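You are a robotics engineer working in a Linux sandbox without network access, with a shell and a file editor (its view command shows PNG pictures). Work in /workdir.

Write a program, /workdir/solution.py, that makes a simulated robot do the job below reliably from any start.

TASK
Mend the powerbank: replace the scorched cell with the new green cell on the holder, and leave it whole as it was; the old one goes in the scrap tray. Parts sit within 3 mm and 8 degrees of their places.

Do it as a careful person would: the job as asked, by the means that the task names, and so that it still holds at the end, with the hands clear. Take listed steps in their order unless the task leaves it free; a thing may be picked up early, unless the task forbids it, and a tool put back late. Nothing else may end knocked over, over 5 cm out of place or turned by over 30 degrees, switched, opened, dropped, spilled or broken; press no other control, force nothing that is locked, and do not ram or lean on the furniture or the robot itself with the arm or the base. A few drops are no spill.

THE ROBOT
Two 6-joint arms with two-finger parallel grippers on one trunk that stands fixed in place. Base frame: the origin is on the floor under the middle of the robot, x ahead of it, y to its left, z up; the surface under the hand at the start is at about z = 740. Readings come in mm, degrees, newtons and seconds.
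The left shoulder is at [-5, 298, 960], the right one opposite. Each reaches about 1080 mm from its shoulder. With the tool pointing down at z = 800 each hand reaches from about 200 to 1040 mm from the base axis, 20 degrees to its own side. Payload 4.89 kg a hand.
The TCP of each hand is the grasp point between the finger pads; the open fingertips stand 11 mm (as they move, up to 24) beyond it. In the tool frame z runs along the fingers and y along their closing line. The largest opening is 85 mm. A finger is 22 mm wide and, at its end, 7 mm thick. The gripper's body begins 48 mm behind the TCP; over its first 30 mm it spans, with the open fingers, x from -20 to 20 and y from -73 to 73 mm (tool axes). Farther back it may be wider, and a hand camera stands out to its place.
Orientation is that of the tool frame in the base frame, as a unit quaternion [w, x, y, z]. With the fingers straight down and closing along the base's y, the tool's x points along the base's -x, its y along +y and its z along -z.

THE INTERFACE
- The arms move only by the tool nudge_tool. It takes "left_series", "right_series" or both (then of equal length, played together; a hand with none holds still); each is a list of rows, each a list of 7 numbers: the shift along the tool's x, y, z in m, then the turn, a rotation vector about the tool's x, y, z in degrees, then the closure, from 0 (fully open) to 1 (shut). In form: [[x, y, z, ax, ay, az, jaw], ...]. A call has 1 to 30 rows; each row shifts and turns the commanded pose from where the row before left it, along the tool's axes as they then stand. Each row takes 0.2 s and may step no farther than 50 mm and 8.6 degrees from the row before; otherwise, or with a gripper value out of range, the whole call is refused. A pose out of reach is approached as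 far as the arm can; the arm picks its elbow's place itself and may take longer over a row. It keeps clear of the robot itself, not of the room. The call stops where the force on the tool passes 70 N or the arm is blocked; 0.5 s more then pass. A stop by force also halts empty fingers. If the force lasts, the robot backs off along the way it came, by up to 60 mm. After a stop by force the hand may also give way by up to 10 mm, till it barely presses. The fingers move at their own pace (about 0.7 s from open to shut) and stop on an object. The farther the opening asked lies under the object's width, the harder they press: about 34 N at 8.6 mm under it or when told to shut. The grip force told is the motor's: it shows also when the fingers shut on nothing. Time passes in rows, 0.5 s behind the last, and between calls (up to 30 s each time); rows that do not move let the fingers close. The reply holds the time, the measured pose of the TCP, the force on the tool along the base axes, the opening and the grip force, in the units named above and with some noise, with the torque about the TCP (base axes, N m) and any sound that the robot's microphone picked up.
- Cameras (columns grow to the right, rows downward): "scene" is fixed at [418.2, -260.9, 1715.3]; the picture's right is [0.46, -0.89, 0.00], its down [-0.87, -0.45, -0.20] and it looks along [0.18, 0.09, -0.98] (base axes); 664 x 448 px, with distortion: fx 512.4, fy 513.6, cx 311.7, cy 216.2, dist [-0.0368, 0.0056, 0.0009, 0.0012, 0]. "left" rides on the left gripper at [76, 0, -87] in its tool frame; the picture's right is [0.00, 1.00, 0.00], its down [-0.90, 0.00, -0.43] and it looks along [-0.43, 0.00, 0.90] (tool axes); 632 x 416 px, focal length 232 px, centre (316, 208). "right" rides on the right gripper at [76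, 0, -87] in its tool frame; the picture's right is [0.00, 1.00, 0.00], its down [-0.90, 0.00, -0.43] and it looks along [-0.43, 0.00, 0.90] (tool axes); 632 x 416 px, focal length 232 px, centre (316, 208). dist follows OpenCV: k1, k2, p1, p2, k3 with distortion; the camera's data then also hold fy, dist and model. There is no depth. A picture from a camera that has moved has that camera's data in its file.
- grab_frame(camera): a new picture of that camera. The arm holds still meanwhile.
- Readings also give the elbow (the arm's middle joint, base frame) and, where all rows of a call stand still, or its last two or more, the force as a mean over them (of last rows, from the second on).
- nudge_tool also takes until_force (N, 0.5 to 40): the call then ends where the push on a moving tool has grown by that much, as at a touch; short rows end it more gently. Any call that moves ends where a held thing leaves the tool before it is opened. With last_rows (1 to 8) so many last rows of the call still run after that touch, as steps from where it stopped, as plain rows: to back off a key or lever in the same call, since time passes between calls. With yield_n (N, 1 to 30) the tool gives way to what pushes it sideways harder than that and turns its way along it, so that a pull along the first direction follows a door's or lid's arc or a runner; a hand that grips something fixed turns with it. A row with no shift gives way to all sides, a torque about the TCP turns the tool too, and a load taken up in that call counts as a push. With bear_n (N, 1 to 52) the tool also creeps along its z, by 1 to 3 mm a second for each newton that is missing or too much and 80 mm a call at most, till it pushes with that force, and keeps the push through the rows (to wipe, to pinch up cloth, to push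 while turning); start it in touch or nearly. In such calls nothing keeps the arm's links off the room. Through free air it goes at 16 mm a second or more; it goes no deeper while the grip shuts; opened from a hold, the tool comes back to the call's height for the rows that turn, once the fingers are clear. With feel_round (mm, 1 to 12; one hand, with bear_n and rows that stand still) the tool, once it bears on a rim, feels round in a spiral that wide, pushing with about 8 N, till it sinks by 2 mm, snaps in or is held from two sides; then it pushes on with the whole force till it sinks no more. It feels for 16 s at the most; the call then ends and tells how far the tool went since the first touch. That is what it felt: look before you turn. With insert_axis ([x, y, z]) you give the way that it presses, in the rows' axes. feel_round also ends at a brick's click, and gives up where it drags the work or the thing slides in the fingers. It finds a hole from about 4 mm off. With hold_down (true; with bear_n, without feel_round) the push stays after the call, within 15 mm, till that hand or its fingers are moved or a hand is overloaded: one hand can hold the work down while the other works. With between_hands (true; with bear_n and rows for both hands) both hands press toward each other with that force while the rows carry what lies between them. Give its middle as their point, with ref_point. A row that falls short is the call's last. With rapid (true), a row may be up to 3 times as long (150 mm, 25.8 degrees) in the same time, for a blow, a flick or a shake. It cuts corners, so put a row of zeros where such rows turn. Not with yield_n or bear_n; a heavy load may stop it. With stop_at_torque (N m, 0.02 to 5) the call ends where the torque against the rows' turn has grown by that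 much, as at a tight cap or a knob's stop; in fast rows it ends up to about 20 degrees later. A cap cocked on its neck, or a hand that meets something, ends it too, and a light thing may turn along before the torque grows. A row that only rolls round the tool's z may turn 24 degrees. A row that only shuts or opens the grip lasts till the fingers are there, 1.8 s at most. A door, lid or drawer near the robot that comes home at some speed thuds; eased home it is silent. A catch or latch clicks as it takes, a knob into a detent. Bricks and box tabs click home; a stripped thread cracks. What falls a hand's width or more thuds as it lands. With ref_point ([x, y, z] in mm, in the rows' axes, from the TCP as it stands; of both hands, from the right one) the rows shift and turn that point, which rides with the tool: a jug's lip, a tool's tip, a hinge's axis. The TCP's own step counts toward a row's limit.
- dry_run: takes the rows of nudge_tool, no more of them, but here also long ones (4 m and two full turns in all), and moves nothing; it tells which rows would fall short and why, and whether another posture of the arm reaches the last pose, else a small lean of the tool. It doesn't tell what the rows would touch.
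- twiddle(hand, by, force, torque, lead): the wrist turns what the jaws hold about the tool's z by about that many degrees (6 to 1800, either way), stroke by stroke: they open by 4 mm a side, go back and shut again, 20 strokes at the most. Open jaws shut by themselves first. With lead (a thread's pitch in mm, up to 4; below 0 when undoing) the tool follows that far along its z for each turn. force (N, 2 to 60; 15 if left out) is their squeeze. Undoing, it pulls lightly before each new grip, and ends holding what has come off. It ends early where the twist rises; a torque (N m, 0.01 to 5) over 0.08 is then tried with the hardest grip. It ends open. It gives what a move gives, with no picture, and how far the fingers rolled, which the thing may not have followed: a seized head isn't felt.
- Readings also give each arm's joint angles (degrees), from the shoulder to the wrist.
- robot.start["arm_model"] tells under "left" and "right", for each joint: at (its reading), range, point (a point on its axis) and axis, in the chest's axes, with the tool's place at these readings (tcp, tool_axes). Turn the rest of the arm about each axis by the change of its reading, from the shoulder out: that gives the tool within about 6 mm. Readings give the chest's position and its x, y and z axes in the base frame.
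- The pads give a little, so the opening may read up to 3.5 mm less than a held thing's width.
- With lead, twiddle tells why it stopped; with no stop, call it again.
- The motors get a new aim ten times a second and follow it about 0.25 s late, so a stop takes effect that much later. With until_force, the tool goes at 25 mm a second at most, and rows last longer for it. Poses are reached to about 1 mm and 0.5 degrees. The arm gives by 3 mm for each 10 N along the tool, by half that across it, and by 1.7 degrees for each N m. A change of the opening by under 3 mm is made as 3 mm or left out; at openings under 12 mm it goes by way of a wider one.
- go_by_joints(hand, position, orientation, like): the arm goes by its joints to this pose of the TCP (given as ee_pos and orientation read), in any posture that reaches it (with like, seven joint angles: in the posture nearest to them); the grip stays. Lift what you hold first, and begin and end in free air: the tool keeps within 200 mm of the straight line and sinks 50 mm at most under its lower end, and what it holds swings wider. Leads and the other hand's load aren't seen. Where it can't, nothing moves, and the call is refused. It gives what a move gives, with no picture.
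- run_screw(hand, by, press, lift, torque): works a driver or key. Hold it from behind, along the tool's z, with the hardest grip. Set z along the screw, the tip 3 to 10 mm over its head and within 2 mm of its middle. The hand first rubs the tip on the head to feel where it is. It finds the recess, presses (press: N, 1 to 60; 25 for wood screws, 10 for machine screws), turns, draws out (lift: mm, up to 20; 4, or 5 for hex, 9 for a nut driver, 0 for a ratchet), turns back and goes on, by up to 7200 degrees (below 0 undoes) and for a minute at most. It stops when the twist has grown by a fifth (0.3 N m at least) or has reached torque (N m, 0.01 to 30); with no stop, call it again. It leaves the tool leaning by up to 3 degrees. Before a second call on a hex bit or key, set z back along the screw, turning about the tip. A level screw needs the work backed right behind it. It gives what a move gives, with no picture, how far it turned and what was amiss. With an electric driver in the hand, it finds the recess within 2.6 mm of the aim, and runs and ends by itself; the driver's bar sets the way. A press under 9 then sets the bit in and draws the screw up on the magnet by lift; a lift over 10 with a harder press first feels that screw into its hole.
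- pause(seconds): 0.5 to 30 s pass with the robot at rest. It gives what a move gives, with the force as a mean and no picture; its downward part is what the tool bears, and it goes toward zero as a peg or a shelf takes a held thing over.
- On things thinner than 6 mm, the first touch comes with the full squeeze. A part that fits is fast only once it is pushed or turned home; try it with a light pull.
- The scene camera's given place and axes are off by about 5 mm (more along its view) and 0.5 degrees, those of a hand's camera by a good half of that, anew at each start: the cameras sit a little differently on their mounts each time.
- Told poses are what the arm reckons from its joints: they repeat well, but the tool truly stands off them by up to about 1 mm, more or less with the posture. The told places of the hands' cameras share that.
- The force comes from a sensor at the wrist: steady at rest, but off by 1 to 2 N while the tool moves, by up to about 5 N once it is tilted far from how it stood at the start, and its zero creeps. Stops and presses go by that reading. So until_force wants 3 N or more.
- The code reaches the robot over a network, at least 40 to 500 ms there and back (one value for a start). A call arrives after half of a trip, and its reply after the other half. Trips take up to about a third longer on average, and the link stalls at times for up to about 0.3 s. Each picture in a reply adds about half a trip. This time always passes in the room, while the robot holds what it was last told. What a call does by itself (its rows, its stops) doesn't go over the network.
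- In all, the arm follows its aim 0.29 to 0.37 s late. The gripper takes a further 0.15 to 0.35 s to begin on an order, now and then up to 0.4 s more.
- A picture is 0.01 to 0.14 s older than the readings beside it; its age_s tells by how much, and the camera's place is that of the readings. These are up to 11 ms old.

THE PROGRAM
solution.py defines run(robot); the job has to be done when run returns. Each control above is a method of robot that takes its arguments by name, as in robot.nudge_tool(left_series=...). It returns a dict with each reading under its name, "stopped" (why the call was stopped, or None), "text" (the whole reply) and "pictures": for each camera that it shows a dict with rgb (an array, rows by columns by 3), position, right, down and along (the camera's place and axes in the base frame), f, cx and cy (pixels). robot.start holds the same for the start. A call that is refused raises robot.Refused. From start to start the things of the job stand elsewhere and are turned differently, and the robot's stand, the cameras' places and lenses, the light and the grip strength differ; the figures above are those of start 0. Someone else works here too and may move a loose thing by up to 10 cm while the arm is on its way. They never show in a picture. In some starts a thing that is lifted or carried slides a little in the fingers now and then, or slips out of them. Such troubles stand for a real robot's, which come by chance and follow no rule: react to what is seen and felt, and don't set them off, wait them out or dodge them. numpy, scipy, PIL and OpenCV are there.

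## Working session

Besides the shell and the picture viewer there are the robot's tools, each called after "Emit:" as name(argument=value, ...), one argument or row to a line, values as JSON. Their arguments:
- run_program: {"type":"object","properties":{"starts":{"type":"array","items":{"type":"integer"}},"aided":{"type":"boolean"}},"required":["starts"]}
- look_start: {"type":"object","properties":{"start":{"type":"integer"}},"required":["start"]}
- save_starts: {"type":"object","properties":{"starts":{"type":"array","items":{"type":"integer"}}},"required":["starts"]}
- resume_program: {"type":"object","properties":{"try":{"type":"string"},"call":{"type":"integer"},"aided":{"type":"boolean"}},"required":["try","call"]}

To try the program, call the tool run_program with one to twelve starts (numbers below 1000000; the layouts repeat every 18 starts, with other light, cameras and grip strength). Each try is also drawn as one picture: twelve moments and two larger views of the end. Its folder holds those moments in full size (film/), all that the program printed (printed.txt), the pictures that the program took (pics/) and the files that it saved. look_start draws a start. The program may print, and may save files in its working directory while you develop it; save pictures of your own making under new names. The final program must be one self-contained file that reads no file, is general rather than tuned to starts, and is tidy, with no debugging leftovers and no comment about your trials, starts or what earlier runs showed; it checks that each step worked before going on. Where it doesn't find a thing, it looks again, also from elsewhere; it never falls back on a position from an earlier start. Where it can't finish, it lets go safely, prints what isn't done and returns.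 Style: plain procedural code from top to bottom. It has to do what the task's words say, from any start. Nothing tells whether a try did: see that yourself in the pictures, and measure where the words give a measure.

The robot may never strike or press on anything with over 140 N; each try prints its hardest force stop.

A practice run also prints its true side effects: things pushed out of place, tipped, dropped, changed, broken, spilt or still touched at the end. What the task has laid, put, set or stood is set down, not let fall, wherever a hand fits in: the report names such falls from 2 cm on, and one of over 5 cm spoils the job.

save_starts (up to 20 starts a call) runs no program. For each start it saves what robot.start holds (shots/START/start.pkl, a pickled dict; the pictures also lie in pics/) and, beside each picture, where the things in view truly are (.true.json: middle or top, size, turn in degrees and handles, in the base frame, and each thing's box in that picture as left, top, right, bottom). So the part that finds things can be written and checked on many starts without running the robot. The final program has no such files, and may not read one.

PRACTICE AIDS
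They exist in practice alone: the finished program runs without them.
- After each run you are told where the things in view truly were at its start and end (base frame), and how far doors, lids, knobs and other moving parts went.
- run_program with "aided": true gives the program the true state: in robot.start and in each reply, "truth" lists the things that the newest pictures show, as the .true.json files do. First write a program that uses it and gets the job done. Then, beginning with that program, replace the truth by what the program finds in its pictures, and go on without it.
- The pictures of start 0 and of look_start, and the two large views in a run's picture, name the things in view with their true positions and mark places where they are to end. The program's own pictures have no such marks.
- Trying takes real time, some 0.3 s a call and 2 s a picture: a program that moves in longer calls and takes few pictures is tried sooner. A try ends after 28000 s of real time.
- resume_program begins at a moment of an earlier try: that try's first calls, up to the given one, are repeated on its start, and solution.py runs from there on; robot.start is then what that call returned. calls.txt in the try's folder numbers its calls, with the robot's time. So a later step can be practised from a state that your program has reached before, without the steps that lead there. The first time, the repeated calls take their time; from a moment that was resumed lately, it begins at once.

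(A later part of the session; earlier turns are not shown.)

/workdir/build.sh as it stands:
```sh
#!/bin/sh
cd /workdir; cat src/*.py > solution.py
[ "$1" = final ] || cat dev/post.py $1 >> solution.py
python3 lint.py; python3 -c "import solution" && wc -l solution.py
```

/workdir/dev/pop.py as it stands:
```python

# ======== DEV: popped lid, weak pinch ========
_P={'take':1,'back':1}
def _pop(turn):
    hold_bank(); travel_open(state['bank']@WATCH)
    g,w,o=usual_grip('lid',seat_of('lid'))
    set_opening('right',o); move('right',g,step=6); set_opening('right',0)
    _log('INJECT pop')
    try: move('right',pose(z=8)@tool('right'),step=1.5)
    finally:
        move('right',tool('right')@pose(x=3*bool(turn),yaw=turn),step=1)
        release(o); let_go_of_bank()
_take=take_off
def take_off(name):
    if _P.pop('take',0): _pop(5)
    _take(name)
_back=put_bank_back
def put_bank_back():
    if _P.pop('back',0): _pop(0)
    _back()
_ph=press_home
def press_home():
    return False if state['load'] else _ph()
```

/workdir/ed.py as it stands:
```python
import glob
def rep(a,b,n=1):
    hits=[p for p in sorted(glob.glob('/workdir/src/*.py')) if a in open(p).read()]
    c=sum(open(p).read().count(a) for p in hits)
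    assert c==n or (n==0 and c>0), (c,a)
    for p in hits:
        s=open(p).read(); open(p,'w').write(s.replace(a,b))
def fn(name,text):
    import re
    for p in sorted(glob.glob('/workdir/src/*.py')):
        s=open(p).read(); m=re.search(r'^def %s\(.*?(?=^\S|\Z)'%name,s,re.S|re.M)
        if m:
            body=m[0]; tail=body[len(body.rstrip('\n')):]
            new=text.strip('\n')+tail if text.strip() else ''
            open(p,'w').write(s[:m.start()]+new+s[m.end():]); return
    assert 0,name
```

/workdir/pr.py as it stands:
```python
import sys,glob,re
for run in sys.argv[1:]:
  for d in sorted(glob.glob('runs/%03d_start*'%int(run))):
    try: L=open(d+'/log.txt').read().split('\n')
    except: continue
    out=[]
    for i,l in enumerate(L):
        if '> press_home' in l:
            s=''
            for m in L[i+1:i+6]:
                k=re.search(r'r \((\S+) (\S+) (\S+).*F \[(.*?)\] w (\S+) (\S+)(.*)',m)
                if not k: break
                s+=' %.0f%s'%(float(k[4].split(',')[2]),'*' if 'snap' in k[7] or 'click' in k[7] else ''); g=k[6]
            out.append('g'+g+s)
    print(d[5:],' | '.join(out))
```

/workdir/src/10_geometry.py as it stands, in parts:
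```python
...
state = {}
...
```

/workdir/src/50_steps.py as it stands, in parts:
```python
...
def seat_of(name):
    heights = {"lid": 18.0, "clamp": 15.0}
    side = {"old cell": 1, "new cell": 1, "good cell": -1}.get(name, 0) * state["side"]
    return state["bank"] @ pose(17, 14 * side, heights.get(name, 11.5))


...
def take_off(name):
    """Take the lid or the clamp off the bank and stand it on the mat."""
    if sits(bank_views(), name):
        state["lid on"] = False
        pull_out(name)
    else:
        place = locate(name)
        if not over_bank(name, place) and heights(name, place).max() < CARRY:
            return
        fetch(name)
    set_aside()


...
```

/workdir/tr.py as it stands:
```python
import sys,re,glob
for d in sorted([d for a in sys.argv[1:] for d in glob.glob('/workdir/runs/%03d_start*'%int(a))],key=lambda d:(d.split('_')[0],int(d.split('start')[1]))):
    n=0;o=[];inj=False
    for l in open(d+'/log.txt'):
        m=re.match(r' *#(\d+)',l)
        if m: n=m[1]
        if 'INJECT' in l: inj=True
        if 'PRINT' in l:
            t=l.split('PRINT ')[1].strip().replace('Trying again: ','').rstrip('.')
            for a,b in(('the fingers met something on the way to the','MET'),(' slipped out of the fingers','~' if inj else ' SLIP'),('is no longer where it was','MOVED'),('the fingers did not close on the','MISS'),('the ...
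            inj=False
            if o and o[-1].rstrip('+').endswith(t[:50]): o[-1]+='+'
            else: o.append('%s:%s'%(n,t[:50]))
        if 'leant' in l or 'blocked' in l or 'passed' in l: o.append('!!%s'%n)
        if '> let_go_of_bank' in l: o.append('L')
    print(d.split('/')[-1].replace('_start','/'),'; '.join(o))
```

Emit:
run_program(
  starts=[364,2004],
  aided=true,
)

```text
start 364: the program ran to its end; ended at 449 s after 304 calls; force stops 0; side effects: none; picture: runs/032_start364/film.png
truly, at the start (base frame, mm): powerbank middle [788.0, -145.0, 755.0], turned -128.0 degrees; green cell middle [625.0, -452.0, 749.0], turned -79.0 degrees; powerbank lid middle [777.0, -158.0, 758.0], turned -128.0 degrees; scrap tray top [807.0, -380.0, 743.0], turned 104.0 degrees; black charger box middle [655.0, 140.0, 753.0], turned -96.0 degrees; orange cable box middle [775.0, 140.0, 749.0], turned -96.0 degrees; brown mailer right inner wall middle [665.0, 241.0, 741.0], turned to 0.0 degrees (shut 90.0, open 0.0); brown mailer right wall top middle [665.0, 275.0, 741.0], turned to 0.0 degrees (shut 90.0, open 0.0); brown mailer right outer wall middle [665.0, 310.0, 741.0], turned to -0.0 degrees (shut 90.0, open 0.0); holder middle [611.0, -277.0, 747.0], turned -85.0 degrees; brown mailer right front ear middle [576.0, 319.0, 741.0], turned to -0.0 degrees (shut 90.0, open 0.0); brown mailer right back ear middle [754.0, 319.0, 741.0], turned to -0.0 degrees (shut 90.0, open 0.0); brown mailer right lid wing middle [845.0, 330.0, 741.0], turned to 0.0 degrees (shut 90.0, open 0.0)
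truly, at the end (base frame, mm): powerbank middle [788.0, -144.0, 755.0], turned -129.0 degrees; powerbank lid middle [777.0, -157.0, 758.0], turned 51.0 degrees; scorched cell middle [807.0, -381.0, 753.0], turned -121.0 degrees; scrap tray top [807.0, -380.0, 743.0], turned 104.0 degrees; scrap tray middle [807.0, -380.0, 754.0], turned -76.0 degrees; powerbank leaflet middle [1050.0, -260.0, 873.0], turned -97.0 degrees; holder middle [611.0, -277.0, 747.0], turned -85.0 degrees; brown mailer right front ear middle [576.0, 319.0, 741.0], turned to -0.0 degrees (shut 90.0, open 0.0); black charger box middle [655.0, 140.0, 753.0], turned -96.0 degrees; brown mailer right inner wall middle [665.0, 241.0, 741.0], turned to 0.0 degrees (shut 90.0, open 0.0); brown mailer right wall top middle [665.0, 275.0, 741.0], turned to 0.0 degrees (shut 90.0, open 0.0); brown mailer right outer wall middle [665.0, 310.0, 741.0], turned to -0.0 degrees (shut 90.0, open 0.0); orange cable box middle [775.0, 140.0, 749.0], turned -96.0 degrees; brown mailer right back ear middle [754.0, 319.0, 741.0], turned to -0.0 degrees (shut 90.0, open 0.0)
truly, parts that move: brown mailer right inner wall turns from 90 (shut) to 0 (open) degrees: 0 at the start, 0 to 0 on the way, 0 at the end; brown mailer right wall top turns from 90 (shut) to 0 (open) degrees: 0 at the start, 0 to 0 on the way, 0 at the end; brown mailer right outer wall turns from 90 (shut) to 0 (open) degrees: -0 at the start, -0 to -0 on the way, -0 at the end; brown mailer right front ear turns from 90 (shut) to 0 (open) degrees: -0 at the start, -0 to -0 on the way, -0 at the end; brown mailer right back ear turns from 90 (shut) to 0 (open) degrees: -0 at the start, -0 to -0 on the way, -0 at the end; brown mailer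 right lid wing turns from 90 (shut) to 0 (open) degrees: 0 at the start, 0 to 0 on the way, 0 at the end; brown mailer front wall turns from 90 (shut) to 0 (open) degrees: 0 at the start, 0 to 0 on the way, 0 at the end; brown mailer back wall turns from 90 (shut) to 0 (open) degrees: -0 at the start, -0 to -0 on the way, -0 at the end
[303] The powerbank is mended.

start 2004: the program ran to its end; ended at 385 s after 251 calls; force stops 0; side effects: none; picture: runs/032_start2004/film.png
truly, at the start (base frame, mm): powerbank middle [774.0, -103.0, 755.0], turned -71.0 degrees; green cell middle [635.0, -294.0, 749.0], turned 102.0 degrees; powerbank lid middle [779.0, -119.0, 758.0], turned -71.0 degrees; scrap tray top [843.0, -277.0, 743.0], turned 13.0 degrees; black charger box middle [705.0, 140.0, 753.0], turned -96.0 degrees; brown mailer right inner wall middle [715.0, 241.0, 741.0], turned to 0.0 degrees (shut 90.0, open 0.0); brown mailer right wall top middle [715.0, 275.0, 741.0], turned to 0.0 degrees (shut 90.0, open 0.0); brown mailer right front ear middle [626.0, 319.0, 741.0], turned to -0.0 degrees (shut 90.0, open 0.0); brown mailer right outer wall middle [715.0, 310.0, 741.0], turned to -0.0 degrees (shut 90.0, open 0.0); orange cable box middle [825.0, 140.0, 749.0], turned -96.0 degrees; brown mailer right back ear middle [804.0, 319.0, 741.0], turned to -0.0 degrees (shut 90.0, open 0.0); brown mailer front wall middle [625.0, 440.0, 741.0], turned to 0.0 degrees (shut 90.0, open 0.0); brown mailer middle [715.0, 440.0, 741.0], turned -90.0 degrees; brown mailer right lid wing middle [895.0, 330.0, 741.0], turned to 0.0 degrees (shut 90.0, open 0.0); brown mailer back wall middle [806.0, 440.0, 741.0], turned to -0.0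 degrees (shut 90.0, open 0.0); brown mailer lid middle [894.0, 440.0, 741.0], turned to -0.0 degrees (shut 90.0, open 0.0)
truly, at the end (base frame, mm): powerbank middle [772.0, -105.0, 755.0], turned -72.0 degrees; powerbank lid middle [778.0, -121.0, 758.0], turned 108.0 degrees; scorched cell middle [841.0, -277.0, 753.0], turned -77.0 degrees; scrap tray top [843.0, -277.0, 743.0], turned 13.0 degrees; scrap tray middle [843.0, -277.0, 754.0], turned -167.0 degrees; powerbank leaflet middle [1052.0, -180.0, 873.0], turned -90.0 degrees; brown mailer right front ear middle [626.0, 319.0, 741.0], turned to -0.0 degrees (shut 90.0, open 0.0); orange cable box middle [825.0, 140.0, 749.0], turned -96.0 degrees; black charger box middle [705.0, 140.0, 753.0], turned -96.0 degrees; holder middle [803.0, -429.0, 747.0], turned -86.0 degrees; brown mailer right inner wall middle [715.0, 241.0, 741.0], turned to 0.0 degrees (shut 90.0, open 0.0); brown mailer right wall top middle [715.0, 275.0, 741.0], turned to 0.0 degrees (shut 90.0, open 0.0); brown mailer right outer wall middle [715.0, 310.0, 741.0], turned to -0.0 degrees (shut 90.0, open 0.0); brown mailer front wall middle [625.0, 440.0, 741.0], turned to 0.0 degrees (shut 90.0, open 0.0); brown mailer middle [715.0, 440.0, 741.0], turned -90.0 degrees; brown mailer right back ear middle [804.0, 319.0, 741.0], turned to -0.0 degrees (shut 90.0, open 0.0)
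truly, parts that move: brown mailer right inner wall turns from 90 (shut) to 0 (open) degrees: 0 at the start, 0 to 0 on the way, 0 at the end; brown mailer right wall top turns from 90 (shut) to 0 (open) degrees: 0 at the start, 0 to 0 on the way, 0 at the end; brown mailer right front ear turns from 90 (shut) to 0 (open) degrees: -0 at the start, -0 to -0 on the way, -0 at the end; brown mailer right outer wall turns from 90 (shut) to 0 (open) degrees: -0 at the start, -0 to -0 on the way, -0 at the end; brown mailer right back ear turns from 90 (shut) to 0 (open) degrees: -0 at the start, -0 to -0 on the way, -0 at the end; brown mailer front wall turns from 90 (shut) to 0 (open) degrees: 0 at the start, 0 to 0 on the way, 0 at the end; brown mailer right lid wing turns from 90 (shut) to 0 (open) degrees: 0 at the start, 0 to 0 on the way, 0 at the end; brown mailer back wall turns from 90 (shut) to 0 (open) degrees: -0 at the start, -0 to -0 on the way, -0 at the end
[250] The powerbank is mended.
```

```bash
cd /workdir && python3 - <<'E'
from ed import *
rep('''stand it on the mat."""
''','''stand it on the mat."""
    state["places"].setdefault(name, seat_of(name))
''')
E
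./build.sh dev/pop.py; python3 tr.py 32; python3 pr.py 32; grep -h -A22 "> press_from_above" runs/032_start2004/log.txt | grep -E "press_from|TOUCH|heard|refine|sits ->" | cut -c1-150;  grep -h -E "refine (case|open bank) \[v[0-9]+,v" runs/032_start2004/log.txt | cut -c1-100
```

```text
1651 solution.py
032/364 L; L; 62:lid came loose; L; L; L; 303:OK; L
032/2004 L; L; 46:lid came loose; L; L; L; 250:OK; L
032_start2004 g14.8 14 22* 11 | g14.8 14 22* 11
032_start364 g17.1 14 22* 11 | g17.2 14 22* 11
 > press_from_above clamp
  #192 292.5 r (775.8 -122.4 791.7 -72.2 -0.2 -0.0) F [-0.6, -0.1, 0.8] w 0.0 15.5 stopped in row 12 (right hand): TOUCH
   #194 298.0 r (776.2 -121.5 790.4 -72.2 -0.3 0.2) F [-6.1, -1.4, 22.1] w 0.0 15.4 heard: snap
 = press_from_above -> True 
 ~ refine open bank [v199,v200] d (0.1 0.0 0.0 -0.1 -0.0 0.0) like 0.77 0.80
  ~ refine clamp [v199,v200] d (-0.3 0.1 0.2 0.7 1.0 -0.0) like 0.86 0.91
 = sits -> True 
 > press_from_above lid
  #225 345.1 r (776.5 -121.3 794.8 -72.2 0.1 -0.2) F [-0.3, 1.0, 0.9] w 0.0 15.0 stopped in row 11 (right hand): TOUCH
   #227 350.6 r (776.8 -121.1 793.0 -72.2 -0.0 0.2) F [-4.1, 0.2, 22.3] w 0.0 15.4 heard: snap
 = press_from_above -> True 
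 ~ refine case [v232,v233] d (0.2 0.1 -0.0 0.1 -0.0 -0.0) like 0.78 0.90
  ~ refine lid [v232,v233] d (-0.1 -0.0 -0.3 -0.0 0.2 -0.1) like 0.96 0.83
 = sits -> True 
  ~ refine open bank [v84,v86] d (0.4 -1.0 0.0 0.3 -0.0 0.0) like 0.78 0.76
 ~ refine open bank [v90,v91] d (0.0 -0.1 0.0 -0.1 -0.0 0.0) like 0.78 0.81
 ~ refine open bank [v97,v98] d (0.1 -0.1 0.0 -0.0 -0.0 0.0) like 0.77 0.81
 ~ refine open bank [v112,v113] d (0.2 -0.1 0.0 -0.0 -0.0 0.0) like 0.82 0.89
 ~ refine open bank [v119,v120] d (-0.4 -0.0 0.0 -0.0 0.0 0.0) like 0.82 0.89
 ~ refine open bank [v162,v163] d (0.1 -0.0 0.0 -0.1 -0.0 0.0) like 0.84 0.90
 ~ refine open bank [v165,v166] d (0.0 0.0 0.0 -0.0 -0.0 0.0) like 0.84 0.90
 ~ refine open bank [v199,v200] d (0.1 0.0 0.0 -0.1 -0.0 0.0) like 0.77 0.80
 ~ refine case [v232,v233] d (0.2 0.1 -0.0 0.1 -0.0 -0.0) like 0.78 0.90
```

Emit:
run_program(
  starts=[370],
  aided=true,
)

```text
start 370: the program ran to its end; ended at 728 s after 368 calls; force stops 0; side effects: none; picture: runs/033_start370/film.png
truly, at the start (base frame, mm): powerbank middle [837.0, -13.0, 755.0], turned -27.0 degrees; green cell middle [637.0, -313.0, 749.0], turned -156.0 degrees; powerbank lid middle [852.0, -20.0, 758.0], turned -27.0 degrees; scrap tray top [755.0, -180.0, 743.0], turned 97.0 degrees; black charger box middle [705.0, 140.0, 753.0], turned -96.0 degrees; brown mailer right inner wall middle [715.0, 241.0, 741.0], turned to 0.0 degrees (shut 90.0, open 0.0); brown mailer right wall top middle [715.0, 275.0, 741.0], turned to 0.0 degrees (shut 90.0, open 0.0); brown mailer right front ear middle [626.0, 319.0, 741.0], turned to -0.0 degrees (shut 90.0, open 0.0); brown mailer right outer wall middle [715.0, 310.0, 741.0], turned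 to -0.0 degrees (shut 90.0, open 0.0); orange cable box middle [825.0, 140.0, 749.0], turned -96.0 degrees; brown mailer right back ear middle [804.0, 319.0, 741.0], turned to -0.0 degrees (shut 90.0, open 0.0); scrap tray middle [755.0, -180.0, 754.0], turned -83.0 degrees; brown mailer front wall middle [625.0, 440.0, 741.0], turned to 0.0 degrees (shut 90.0, open 0.0); brown mailer middle [715.0, 440.0, 741.0], turned -90.0 degrees; holder middle [725.0, -398.0, 747.0], turned -103.0 degrees; brown mailer right lid wing middle [895.0, 330.0, 741.0], turned to 0.0 degrees (shut 90.0, open 0.0)
truly, at the end (base frame, mm): powerbank middle [836.0, -13.0, 755.0], turned -26.0 degrees; powerbank lid middle [851.0, -20.0, 758.0], turned -26.0 degrees; scorched cell middle [754.0, -182.0, 753.0], turned -38.0 degrees; scrap tray top [755.0, -180.0, 743.0], turned 97.0 degrees; scrap tray middle [755.0, -180.0, 754.0], turned -83.0 degrees; orange cable box middle [825.0, 140.0, 749.0], turned -96.0 degrees; black charger box middle [705.0, 140.0, 753.0], turned -96.0 degrees; powerbank leaflet middle [1090.0, -211.0, 873.0], turned -104.0 degrees; brown mailer right inner wall middle [715.0, 241.0, 741.0], turned to 0.0 degrees (shut 90.0, open 0.0); holder middle [725.0, -398.0, 747.0], turned -103.0 degrees; brown mailer right lid wing middle [895.0, 330.0, 741.0], turned to 0.0 degrees (shut 90.0, open 0.0)
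truly, parts that move: brown mailer right inner wall turns from 90 (shut) to 0 (open) degrees: 0 at the start, 0 to 0 on the way, 0 at the end; brown mailer right wall top turns from 90 (shut) to 0 (open) degrees: 0 at the start, 0 to 0 on the way, 0 at the end; brown mailer right front ear turns from 90 (shut) to 0 (open) degrees: -0 at the start, -0 to -0 on the way, -0 at the end; brown mailer right outer wall turns from 90 (shut) to 0 (open) degrees: -0 at the start, -0 to -0 on the way, -0 at the end; brown mailer right back ear turns from 90 (shut) to 0 (open) degrees: -0 at the start, -0 to -0 on the way, -0 at the end; brown mailer front wall turns from 90 (shut) to 0 (open) degrees: 0 at the start, 0 to 0 on the way, 0 at the end; brown mailer right lid wing turns from 90 (shut) to 0 (open) degrees: 0 at the start, 0 to 0 on the way, 0 at the end; brown mailer left front ear turns from 90 (shut) to 0 (open) degrees: -0 at the start, -0 to -0 on the way, -0 at the end
[367] The powerbank is mended.
```

```bash
cd /workdir && cp -r src bak/src_d && ./build.sh
```

```text
1628 solution.py
```

Emit:
run_program(
  starts=[3600,3601,3602,3603,3604,3605,3606,3607,3608,3609,3610,3611],
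  aided=true,
)

```text
start 3600: the program ran to its end; ended at 268 s after 188 calls; force stops 0; side effects: none; picture: runs/034_start3600/film.png
truly, at the start (base frame, mm): powerbank middle [500.0, -126.0, 755.0], turned -74.0 degrees; green cell middle [661.0, -405.0, 749.0], turned 96.0 degrees; powerbank lid middle [504.0, -142.0, 758.0], turned -74.0 degrees; scrap tray top [697.0, -275.0, 743.0], turned -178.0 degrees; black charger box middle [505.0, 140.0, 753.0], turned -96.0 degrees; orange cable box middle [625.0, 140.0, 749.0], turned -96.0 degrees; brown mailer right inner wall middle [515.0, 241.0, 741.0], turned to 0.0 degrees (shut 90.0, open 0.0); holder middle [507.0, -272.0, 747.0], turned -93.0 degrees; brown mailer right wall top middle [515.0, 275.0, 741.0], turned to 0.0 degrees (shut 90.0, open 0.0); scrap tray middle [697.0, -275.0, 754.0], turned 2.0 degrees; brown mailer right outer wall middle [515.0, 310.0, 741.0], turned to -0.0 degrees (shut 90.0, open 0.0); brown mailer right back ear middle [604.0, 319.0, 741.0], turned to -0.0 degrees (shut 90.0, open 0.0); brown mailer right front ear middle [426.0, 319.0, 741.0], turned to -0.0 degrees (shut 90.0, open 0.0); brown mailer right lid wing middle [695.0, 330.0, 741.0], turned to 0.0 degrees (shut 90.0, open 0.0); powerbank leaflet middle [921.0, -211.0, 873.0], turned -88.0 degrees
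truly, at the end (base frame, mm): powerbank middle [500.0, -126.0, 755.0], turned -74.0 degrees; powerbank lid middle [504.0, -142.0, 758.0], turned -74.0 degrees; scorched cell middle [699.0, -276.0, 753.0], turned -89.0 degrees; scrap tray top [697.0, -275.0, 743.0], turned -178.0 degrees; holder middle [507.0, -272.0, 747.0], turned -93.0 degrees; brown mailer right inner wall middle [515.0, 241.0, 741.0], turned to 0.0 degrees (shut 90.0, open 0.0); black charger box middle [505.0, 140.0, 753.0], turned -96.0 degrees; brown mailer right wall top middle [515.0, 275.0, 741.0], turned to 0.0 degrees (shut 90.0, open 0.0); scrap tray middle [697.0, -275.0, 754.0], turned 2.0 degrees; brown mailer right outer wall middle [515.0, 310.0, 741.0], turned to -0.0 degrees (shut 90.0, open 0.0); brown mailer right front ear middle [426.0, 319.0, 741.0], turned to -0.0 degrees (shut 90.0, open 0.0); brown mailer right back ear middle [604.0, 319.0, 741.0], turned to -0.0 degrees (shut 90.0, open 0.0); orange cable box middle [625.0, 140.0, 749.0], turned -96.0 degrees; brown mailer middle [515.0, 440.0, 741.0], turned -90.0 degrees; brown mailer front wall middle [425.0, 440.0, 741.0], turned to 0.0 degrees (shut 90.0, open 0.0); brown mailer right lid wing middle [695.0, 330.0, 741.0], turned to 0.0 degrees (shut 90.0, open 0.0)
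truly, parts that move: brown mailer right inner wall turns from 90 (shut) to 0 (open) degrees: 0 at the start, 0 to 0 on the way, 0 at the end; brown mailer right wall top turns from 90 (shut) to 0 (open) degrees: 0 at the start, 0 to 0 on the way, 0 at the end; brown mailer right outer wall turns from 90 (shut) to 0 (open) degrees: -0 at the start, -0 to -0 on the way, -0 at the end; brown mailer right back ear turns from 90 (shut) to 0 (open) degrees: -0 at the start, -0 to -0 on the way, -0 at the end; brown mailer right front ear turns from 90 (shut) to 0 (open) degrees: -0 at the start, -0 to -0 on the way, -0 at the end; brown mailer right lid wing turns from 90 (shut) to 0 (open) degrees: 0 at the start, 0 to 0 on the way, 0 at the end; brown mailer front wall turns from 90 (shut) to 0 (open) degrees: 0 at the start, 0 to 0 on the way, 0 at the end; brown mailer back wall turns from 90 (shut) to 0 (open) degrees: -0 at the start, -0 to -0 on the way, -0 at the end
[187] The powerbank is mended.

start 3601: the program ran to its end; ended at 381 s after 257 calls; force stops 0; side effects: none; picture: runs/034_start3601/film.png
truly, at the start (base frame, mm): powerbank middle [697.0, -29.0, 755.0], turned -77.0 degrees; green cell middle [630.0, -196.0, 749.0], turned 11.0 degrees; powerbank lid middle [700.0, -46.0, 758.0], turned -77.0 degrees; scrap tray top [807.0, -206.0, 743.0], turned 129.0 degrees; holder middle [638.0, -381.0, 747.0], turned -78.0 degrees; black charger box middle [655.0, 140.0, 753.0], turned -96.0 degrees; brown mailer right inner wall middle [665.0, 241.0, 741.0], turned to 0.0 degrees (shut 90.0, open 0.0); brown mailer right wall top middle [665.0, 275.0, 741.0], turned to 0.0 degrees (shut 90.0, open 0.0); brown mailer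 right front ear middle [576.0, 319.0, 741.0], turned to -0.0 degrees (shut 90.0, open 0.0); brown mailer right outer wall middle [665.0, 310.0, 741.0], turned to -0.0 degrees (shut 90.0, open 0.0); orange cable box middle [775.0, 140.0, 749.0], turned -96.0 degrees; brown mailer right back ear middle [754.0, 319.0, 741.0], turned to -0.0 degrees (shut 90.0, open 0.0); scrap tray middle [807.0, -206.0, 754.0], turned -51.0 degrees; brown mailer front wall middle [575.0, 440.0, 741.0], turned to 0.0 degrees (shut 90.0, open 0.0); brown mailer middle [665.0, 440.0, 741.0], turned -90.0 degrees
truly, at the end (base frame, mm): powerbank middle [697.0, -29.0, 755.0], turned -77.0 degrees; powerbank lid middle [701.0, -46.0, 758.0], turned -77.0 degrees; scorched cell middle [807.0, -205.0, 753.0], turned -51.0 degrees; scrap tray top [807.0, -206.0, 743.0], turned 129.0 degrees; scrap tray middle [807.0, -206.0, 754.0], turned -51.0 degrees; black charger box middle [655.0, 140.0, 753.0], turned -96.0 degrees; orange cable box middle [775.0, 140.0, 749.0], turned -96.0 degrees; brown mailer right inner wall middle [665.0, 241.0, 741.0], turned to 0.0 degrees (shut 90.0, open 0.0); holder middle [638.0, -381.0, 747.0], turned -78.0 degrees; powerbank leaflet middle [1063.0, -211.0, 873.0], turned -88.0 degrees; brown mailer right back ear middle [754.0, 319.0, 741.0], turned to -0.0 degrees (shut 90.0, open 0.0); brown mailer right lid wing middle [845.0, 330.0, 741.0], turned to 0.0 degrees (shut 90.0, open 0.0)
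truly, parts that move: brown mailer right inner wall turns from 90 (shut) to 0 (open) degrees: 0 at the start, 0 to 0 on the way, 0 at the end; brown mailer right wall top turns from 90 (shut) to 0 (open) degrees: 0 at the start, 0 to 0 on the way, 0 at the end; brown mailer right front ear turns from 90 (shut) to 0 (open) degrees: -0 at the start, -0 to -0 on the way, -0 at the end; brown mailer right outer wall turns from 90 (shut) to 0 (open) degrees: -0 at the start, -0 to -0 on the way, -0 at the end; brown mailer right back ear turns from 90 (shut) to 0 (open) degrees: -0 at the start, -0 to -0 on the way, -0 at the end; brown mailer front wall turns from 90 (shut) to 0 (open) degrees: 0 at the start, 0 to 0 on the way, 0 at the end; brown mailer left front ear turns from 90 (shut) to 0 (open) degrees: -0 at the start, -0 to -0 on the way, -0 at the end; brown mailer right lid wing turns from 90 (shut) to 0 (open) degrees: 0 at the start, 0 to 0 on the way, 0 at the end
[256] The powerbank is mended.

start 3602: the program ran to its end; ended at 311 s after 187 calls; force stops 0; side effects: none; picture: runs/034_start3602/film.png
truly, at the start (base frame, mm): powerbank middle [734.0, -213.0, 755.0], turned -75.0 degrees; green cell middle [652.0, -273.0, 749.0], turned 91.0 degrees; powerbank lid middle [738.0, -229.0, 758.0], turned -75.0 degrees; scrap tray top [732.0, -429.0, 743.0], turned 91.0 degrees; holder middle [551.0, -386.0, 747.0], turned -97.0 degrees; black charger box middle [605.0, 90.0, 753.0], turned -96.0 degrees; scrap tray middle [732.0, -429.0, 754.0], turned -89.0 degrees; orange cable box middle [725.0, 90.0, 749.0], turned -96.0 degrees; brown mailer right inner wall middle [615.0, 191.0, 741.0], turned to 0.0 degrees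 (shut 90.0, open 0.0); brown mailer right wall top middle [615.0, 225.0, 741.0], turned to 0.0 degrees (shut 90.0, open 0.0); brown mailer right outer wall middle [615.0, 260.0, 741.0], turned to -0.0 degrees (shut 90.0, open 0.0); brown mailer right front ear middle [526.0, 269.0, 741.0], turned to -0.0 degrees (shut 90.0, open 0.0); brown mailer right back ear middle [704.0, 269.0, 741.0], turned to -0.0 degrees (shut 90.0, open 0.0)
truly, at the end (base frame, mm): powerbank middle [735.0, -214.0, 755.0], turned -75.0 degrees; powerbank lid middle [739.0, -230.0, 758.0], turned -75.0 degrees; scorched cell middle [729.0, -428.0, 753.0], turned -89.0 degrees; scrap tray top [732.0, -429.0, 743.0], turned 91.0 degrees; powerbank leaflet middle [932.0, -340.0, 873.0], turned -90.0 degrees; scrap tray middle [732.0, -429.0, 754.0], turned -89.0 degrees; holder middle [551.0, -386.0, 747.0], turned -97.0 degrees; black charger box middle [605.0, 90.0, 753.0], turned -96.0 degrees; orange cable box middle [725.0, 90.0, 749.0], turned -96.0 degrees
truly, parts that move: brown mailer right inner wall turns from 90 (shut) to 0 (open) degrees: 0 at the start, 0 to 0 on the way, 0 at the end; brown mailer right wall top turns from 90 (shut) to 0 (open) degrees: 0 at the start, 0 to 0 on the way, 0 at the end; brown mailer right outer wall turns from 90 (shut) to 0 (open) degrees: -0 at the start, -0 to -0 on the way, -0 at the end; brown mailer right front ear turns from 90 (shut) to 0 (open) degrees: -0 at the start, -0 to -0 on the way, -0 at the end; brown mailer right back ear turns from 90 (shut) to 0 (open) degrees: -0 at the start, -0 to -0 on the way, -0 at the end; brown mailer front wall turns from 90 (shut) to 0 (open) degrees: 0 at the start, 0 to 0 on the way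, 0 at the end; brown mailer back wall turns from 90 (shut) to 0 (open) degrees: -0 at the start, -0 to -0 on the way, -0 at the end; brown mailer right lid wing turns from 90 (shut) to 0 (open) degrees: 0 at the start, 0 to 0 on the way, 0 at the end
[186] The powerbank is mended.

start 3603: the program ran to its end; ended at 320 s after 203 calls; force stops 0; side effects: none; picture: runs/034_start3603/film.png
truly, at the start (base frame, mm): powerbank middle [608.0, -210.0, 755.0], turned -91.0 degrees; green cell middle [509.0, -304.0, 749.0], turned -107.0 degrees; powerbank lid middle [608.0, -227.0, 758.0], turned -91.0 degrees; scrap tray top [679.0, -388.0, 743.0], turned 86.0 degrees; orange cable box middle [675.0, 40.0, 749.0], turned -96.0 degrees; black charger box middle [555.0, 40.0, 753.0], turned -96.0 degrees; brown mailer right inner wall middle [565.0, 141.0, 741.0], turned to 0.0 degrees (shut 90.0, open 0.0); brown mailer right wall top middle [565.0, 175.0, 741.0], turned to 0.0 degrees (shut 90.0, open 0.0); brown mailer right back ear middle [654.0, 219.0, 741.0], turned to -0.0 degrees (shut 90.0, open 0.0); brown mailer right outer wall middle [565.0, 210.0, 741.0], turned to -0.0 degrees (shut 90.0, open 0.0); holder middle [501.0, -424.0, 747.0], turned -118.0 degrees; brown mailer right lid wing middle [745.0, 230.0, 741.0], turned to 0.0 degrees (shut 90.0, open 0.0); brown mailer right front ear middle [476.0, 219.0, 741.0], turned to -0.0 degrees (shut 90.0, open 0.0); scrap tray middle [679.0, -388.0, 754.0], turned -94.0 degrees; brown mailer back wall middle [656.0, 340.0, 741.0], turned to -0.0 degrees (shut 90.0, open 0.0); brown mailer middle [565.0, 340.0, 741.0], turned -90.0 degrees
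truly, at the end (base frame, mm): powerbank middle [609.0, -210.0, 755.0], turned -91.0 degrees; powerbank lid middle [609.0, -227.0, 758.0], turned -91.0 degrees; scorched cell middle [680.0, -389.0, 753.0], turned -93.0 degrees; scrap tray top [679.0, -388.0, 743.0], turned 86.0 degrees; scrap tray middle [679.0, -388.0, 754.0], turned -94.0 degrees; holder middle [501.0, -424.0, 747.0], turned -118.0 degrees; brown mailer right outer wall middle [565.0, 210.0, 741.0], turned to -0.0 degrees (shut 90.0, open 0.0); brown mailer right wall top middle [565.0, 175.0, 741.0], turned to 0.0 degrees (shut 90.0, open 0.0); brown mailer right inner wall middle [565.0, 141.0, 741.0], turned to 0.0 degrees (shut 90.0, open 0.0); brown mailer right back ear middle [654.0, 219.0, 741.0], turned to -0.0 degrees (shut 90.0, open 0.0); black charger box middle [555.0, 40.0, 753.0], turned -96.0 degrees; powerbank leaflet middle [942.0, -288.0, 873.0], turned -96.0 degrees; orange cable box middle [675.0, 40.0, 749.0], turned -96.0 degrees; brown mailer back wall middle [656.0, 340.0, 741.0], turned to -0.0 degrees (shut 90.0, open 0.0); brown mailer right lid wing middle [745.0, 230.0, 741.0], turned to 0.0 degrees (shut 90.0, open 0.0); brown mailer lid middle [744.0, 340.0, 741.0], turned to -0.0 degrees (shut 90.0, open 0.0)
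truly, parts that move: brown mailer right inner wall turns from 90 (shut) to 0 (open) degrees: 0 at the start, 0 to 0 on the way, 0 at the end; brown mailer right wall top turns from 90 (shut) to 0 (open) degrees: 0 at the start, 0 to 0 on the way, 0 at the end; brown mailer right back ear turns from 90 (shut) to 0 (open) degrees: -0 at the start, -0 to -0 on the way, -0 at the end; brown mailer right outer wall turns from 90 (shut) to 0 (open) degrees: -0 at the start, -0 to -0 on the way, -0 at the end; brown mailer right lid wing turns from 90 (shut) to 0 (open) degrees: 0 at the start, 0 to 0 on the way, 0 at the end; brown mailer right front ear turns from 90 (shut) to 0 (open) degrees: -0 at the start, -0 to -0 on the way, -0 at the end; brown mailer back wall turns from 90 (shut) to 0 (open) degrees: -0 at the start, -0 to -0 on the way, -0 at the end; brown mailer front wall turns from 90 (shut) to 0 (open) degrees: 0 at the start, 0 to 0 on the way, 0 at the end
[202] The powerbank is mended.

start 3604: the program ran to its end; ended at 411 s after 242 calls; force stops 0; side effects: none; picture: runs/034_start3604/film.png
truly, at the start (base frame, mm): powerbank middle [788.0, -145.0, 755.0], turned -128.0 degrees; green cell middle [626.0, -451.0, 749.0], turned -79.0 degrees; powerbank lid middle [777.0, -158.0, 758.0], turned -128.0 degrees; scrap tray top [808.0, -380.0, 743.0], turned 104.0 degrees; black charger box middle [655.0, 140.0, 753.0], turned -96.0 degrees; brown mailer right inner wall middle [665.0, 241.0, 741.0], turned to 0.0 degrees (shut 90.0, open 0.0); orange cable box middle [775.0, 140.0, 749.0], turned -96.0 degrees; brown mailer right wall top middle [665.0, 275.0, 741.0], turned to 0.0 degrees (shut 90.0, open 0.0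); brown mailer right front ear middle [576.0, 319.0, 741.0], turned to -0.0 degrees (shut 90.0, open 0.0); holder middle [611.0, -277.0, 747.0], turned -85.0 degrees; brown mailer right outer wall middle [665.0, 310.0, 741.0], turned to -0.0 degrees (shut 90.0, open 0.0); brown mailer right back ear middle [754.0, 319.0, 741.0], turned to -0.0 degrees (shut 90.0, open 0.0)
truly, at the end (base frame, mm): powerbank middle [788.0, -144.0, 755.0], turned -128.0 degrees; powerbank lid middle [778.0, -158.0, 758.0], turned -129.0 degrees; scorched cell middle [809.0, -381.0, 753.0], turned -121.0 degrees; scrap tray top [808.0, -380.0, 743.0], turned 104.0 degrees; scrap tray middle [808.0, -380.0, 754.0], turned -76.0 degrees; powerbank leaflet middle [1050.0, -259.0, 873.0], turned -97.0 degrees; holder middle [611.0, -277.0, 747.0], turned -85.0 degrees; brown mailer right front ear middle [576.0, 319.0, 741.0], turned to -0.0 degrees (shut 90.0, open 0.0); black charger box middle [655.0, 140.0, 753.0], turned -96.0 degrees; brown mailer right inner wall middle [665.0, 241.0, 741.0], turned to 0.0 degrees (shut 90.0, open 0.0); brown mailer right wall top middle [665.0, 275.0, 741.0], turned to 0.0 degrees (shut 90.0, open 0.0); brown mailer right outer wall middle [665.0, 310.0, 741.0], turned to -0.0 degrees (shut 90.0, open 0.0); orange cable box middle [775.0, 140.0, 749.0], turned -96.0 degrees; brown mailer middle [665.0, 440.0, 741.0], turned -90.0 degrees; brown mailer right back ear middle [754.0, 319.0, 741.0], turned to -0.0 degrees (shut 90.0, open 0.0)
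truly, parts that move: brown mailer right inner wall turns from 90 (shut) to 0 (open) degrees: 0 at the start, 0 to 0 on the way, 0 at the end; brown mailer right wall top turns from 90 (shut) to 0 (open) degrees: 0 at the start, 0 to 0 on the way, 0 at the end; brown mailer right front ear turns from 90 (shut) to 0 (open) degrees: -0 at the start, -0 to -0 on the way, -0 at the end; brown mailer right outer wall turns from 90 (shut) to 0 (open) degrees: -0 at the start, -0 to -0 on the way, -0 at the end; brown mailer right back ear turns from 90 (shut) to 0 (open) degrees: -0 at the start, -0 to -0 on the way, -0 at the end; brown mailer front wall turns from 90 (shut) to 0 (open) degrees: 0 at the start, 0 to 0 on the way, 0 at the end; brown mailer left front ear turns from 90 (shut) to 0 (open) degrees: -0 at the start, -0 to -0 on the way, -0 at the end; brown mailer back wall turns from 90 (shut) to 0 (open) degrees: -0 at the start, -0 to -0 on the way, -0 at the end
[241] The powerbank is mended.

start 3605: the program ran to its end; ended at 361 s after 203 calls; force stops 0; side effects: none; picture: runs/034_start3605/film.png
truly, at the start (base frame, mm): powerbank middle [536.0, -155.0, 755.0], turned -76.0 degrees; green cell middle [455.0, -339.0, 749.0], turned -91.0 degrees; powerbank lid middle [540.0, -172.0, 758.0], turned -76.0 degrees; scrap tray top [716.0, -111.0, 743.0], turned -43.0 degrees; black charger box middle [555.0, 140.0, 753.0], turned -96.0 degrees; orange cable box middle [675.0, 140.0, 749.0], turned -96.0 degrees; brown mailer right inner wall middle [565.0, 241.0, 741.0], turned to 0.0 degrees (shut 90.0, open 0.0); brown mailer right wall top middle [565.0, 275.0, 741.0], turned to 0.0 degrees (shut 90.0, open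 0.0); holder middle [641.0, -371.0, 747.0], turned -60.0 degrees; brown mailer right outer wall middle [565.0, 310.0, 741.0], turned to -0.0 degrees (shut 90.0, open 0.0); brown mailer right front ear middle [476.0, 319.0, 741.0], turned to -0.0 degrees (shut 90.0, open 0.0); brown mailer right back ear middle [654.0, 319.0, 741.0], turned to -0.0 degrees (shut 90.0, open 0.0); scrap tray middle [716.0, -111.0, 754.0], turned 137.0 degrees
truly, at the end (base frame, mm): powerbank middle [538.0, -156.0, 755.0], turned -76.0 degrees; powerbank lid middle [542.0, -173.0, 758.0], turned -77.0 degrees; scorched cell middle [716.0, -111.0, 753.0], turned -88.0 degrees; scrap tray top [716.0, -111.0, 743.0], turned -43.0 degrees; scrap tray middle [716.0, -111.0, 754.0], turned 137.0 degrees; holder middle [641.0, -371.0, 747.0], turned -60.0 degrees; brown mailer right front ear middle [476.0, 319.0, 741.0], turned to -0.0 degrees (shut 90.0, open 0.0); brown mailer right inner wall middle [565.0, 241.0, 741.0], turned to 0.0 degrees (shut 90.0, open 0.0); black charger box middle [555.0, 140.0, 753.0], turned -96.0 degrees; brown mailer right wall top middle [565.0, 275.0, 741.0], turned to 0.0 degrees (shut 90.0, open 0.0); brown mailer right outer wall middle [565.0, 310.0, 741.0], turned to -0.0 degrees (shut 90.0, open 0.0); brown mailer right back ear middle [654.0, 319.0, 741.0], turned to -0.0 degrees (shut 90.0, open 0.0); brown mailer front wall middle [475.0, 440.0, 741.0], turned to 0.0 degrees (shut 90.0, open 0.0); orange cable box middle [675.0, 140.0, 749.0], turned -96.0 degrees; brown mailer middle [565.0, 440.0, 741.0], turned -90.0 degrees; brown mailer back wall middle [656.0, 440.0, 741.0], turned to -0.0 degrees (shut 90.0, open 0.0)
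truly, parts that move: brown mailer right inner wall turns from 90 (shut) to 0 (open) degrees: 0 at the start, 0 to 0 on the way, 0 at the end; brown mailer right wall top turns from 90 (shut) to 0 (open) degrees: 0 at the start, 0 to 0 on the way, 0 at the end; brown mailer right outer wall turns from 90 (shut) to 0 (open) degrees: -0 at the start, -0 to -0 on the way, -0 at the end; brown mailer right front ear turns from 90 (shut) to 0 (open) degrees: -0 at the start, -0 to -0 on the way, -0 at the end; brown mailer right back ear turns from 90 (shut) to 0 (open) degrees: -0 at the start, -0 to -0 on the way, -0 at the end; brown mailer front wall turns from 90 (shut) to 0 (open) degrees: 0 at the start, 0 to 0 on the way, 0 at the end; brown mailer back wall turns from 90 (shut) to 0 (open) degrees: -0 at the start, -0 to -0 on the way, -0 at the end; brown mailer right lid wing turns from 90 (shut) to 0 (open) degrees: 0 at the start, 0 to 0 on the way, 0 at the end
[202] The powerbank is mended.

start 3606: the program ran to its end; ended at 288 s after 187 calls; force stops 0; side effects: none; picture: runs/034_start3606/film.png
truly, at the start (base frame, mm): powerbank middle [774.0, -103.0, 755.0], turned -71.0 degrees; green cell middle [635.0, -294.0, 749.0], turned 102.0 degrees; powerbank lid middle [779.0, -119.0, 758.0], turned -71.0 degrees; scrap tray top [843.0, -277.0, 743.0], turned 13.0 degrees; black charger box middle [705.0, 140.0, 753.0], turned -96.0 degrees; brown mailer right inner wall middle [715.0, 241.0, 741.0], turned to 0.0 degrees (shut 90.0, open 0.0); brown mailer right wall top middle [715.0, 275.0, 741.0], turned to 0.0 degrees (shut 90.0, open 0.0); orange cable box middle [825.0, 140.0, 749.0], turned -96.0 degrees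; brown mailer right front ear middle [626.0, 319.0, 741.0], turned to -0.0 degrees (shut 90.0, open 0.0); brown mailer right outer wall middle [715.0, 310.0, 741.0], turned to -0.0 degrees (shut 90.0, open 0.0); holder middle [803.0, -429.0, 747.0], turned -86.0 degrees; brown mailer right back ear middle [804.0, 319.0, 741.0], turned to -0.0 degrees (shut 90.0, open 0.0); scrap tray middle [843.0, -277.0, 754.0], turned -167.0 degrees; brown mailer front wall middle [625.0, 440.0, 741.0], turned to 0.0 degrees (shut 90.0, open 0.0)
truly, at the end (base frame, mm): powerbank middle [775.0, -104.0, 755.0], turned -72.0 degrees; powerbank lid middle [780.0, -120.0, 758.0], turned -72.0 degrees; scorched cell middle [843.0, -277.0, 753.0], turned -77.0 degrees; scrap tray top [843.0, -277.0, 743.0], turned 13.0 degrees; scrap tray middle [843.0, -277.0, 754.0], turned -167.0 degrees; powerbank leaflet middle [1052.0, -180.0, 873.0], turned -90.0 degrees; orange cable box middle [825.0, 140.0, 749.0], turned -96.0 degrees; black charger box middle [705.0, 140.0, 753.0], turned -96.0 degrees; holder middle [803.0, -429.0, 747.0], turned -86.0 degrees
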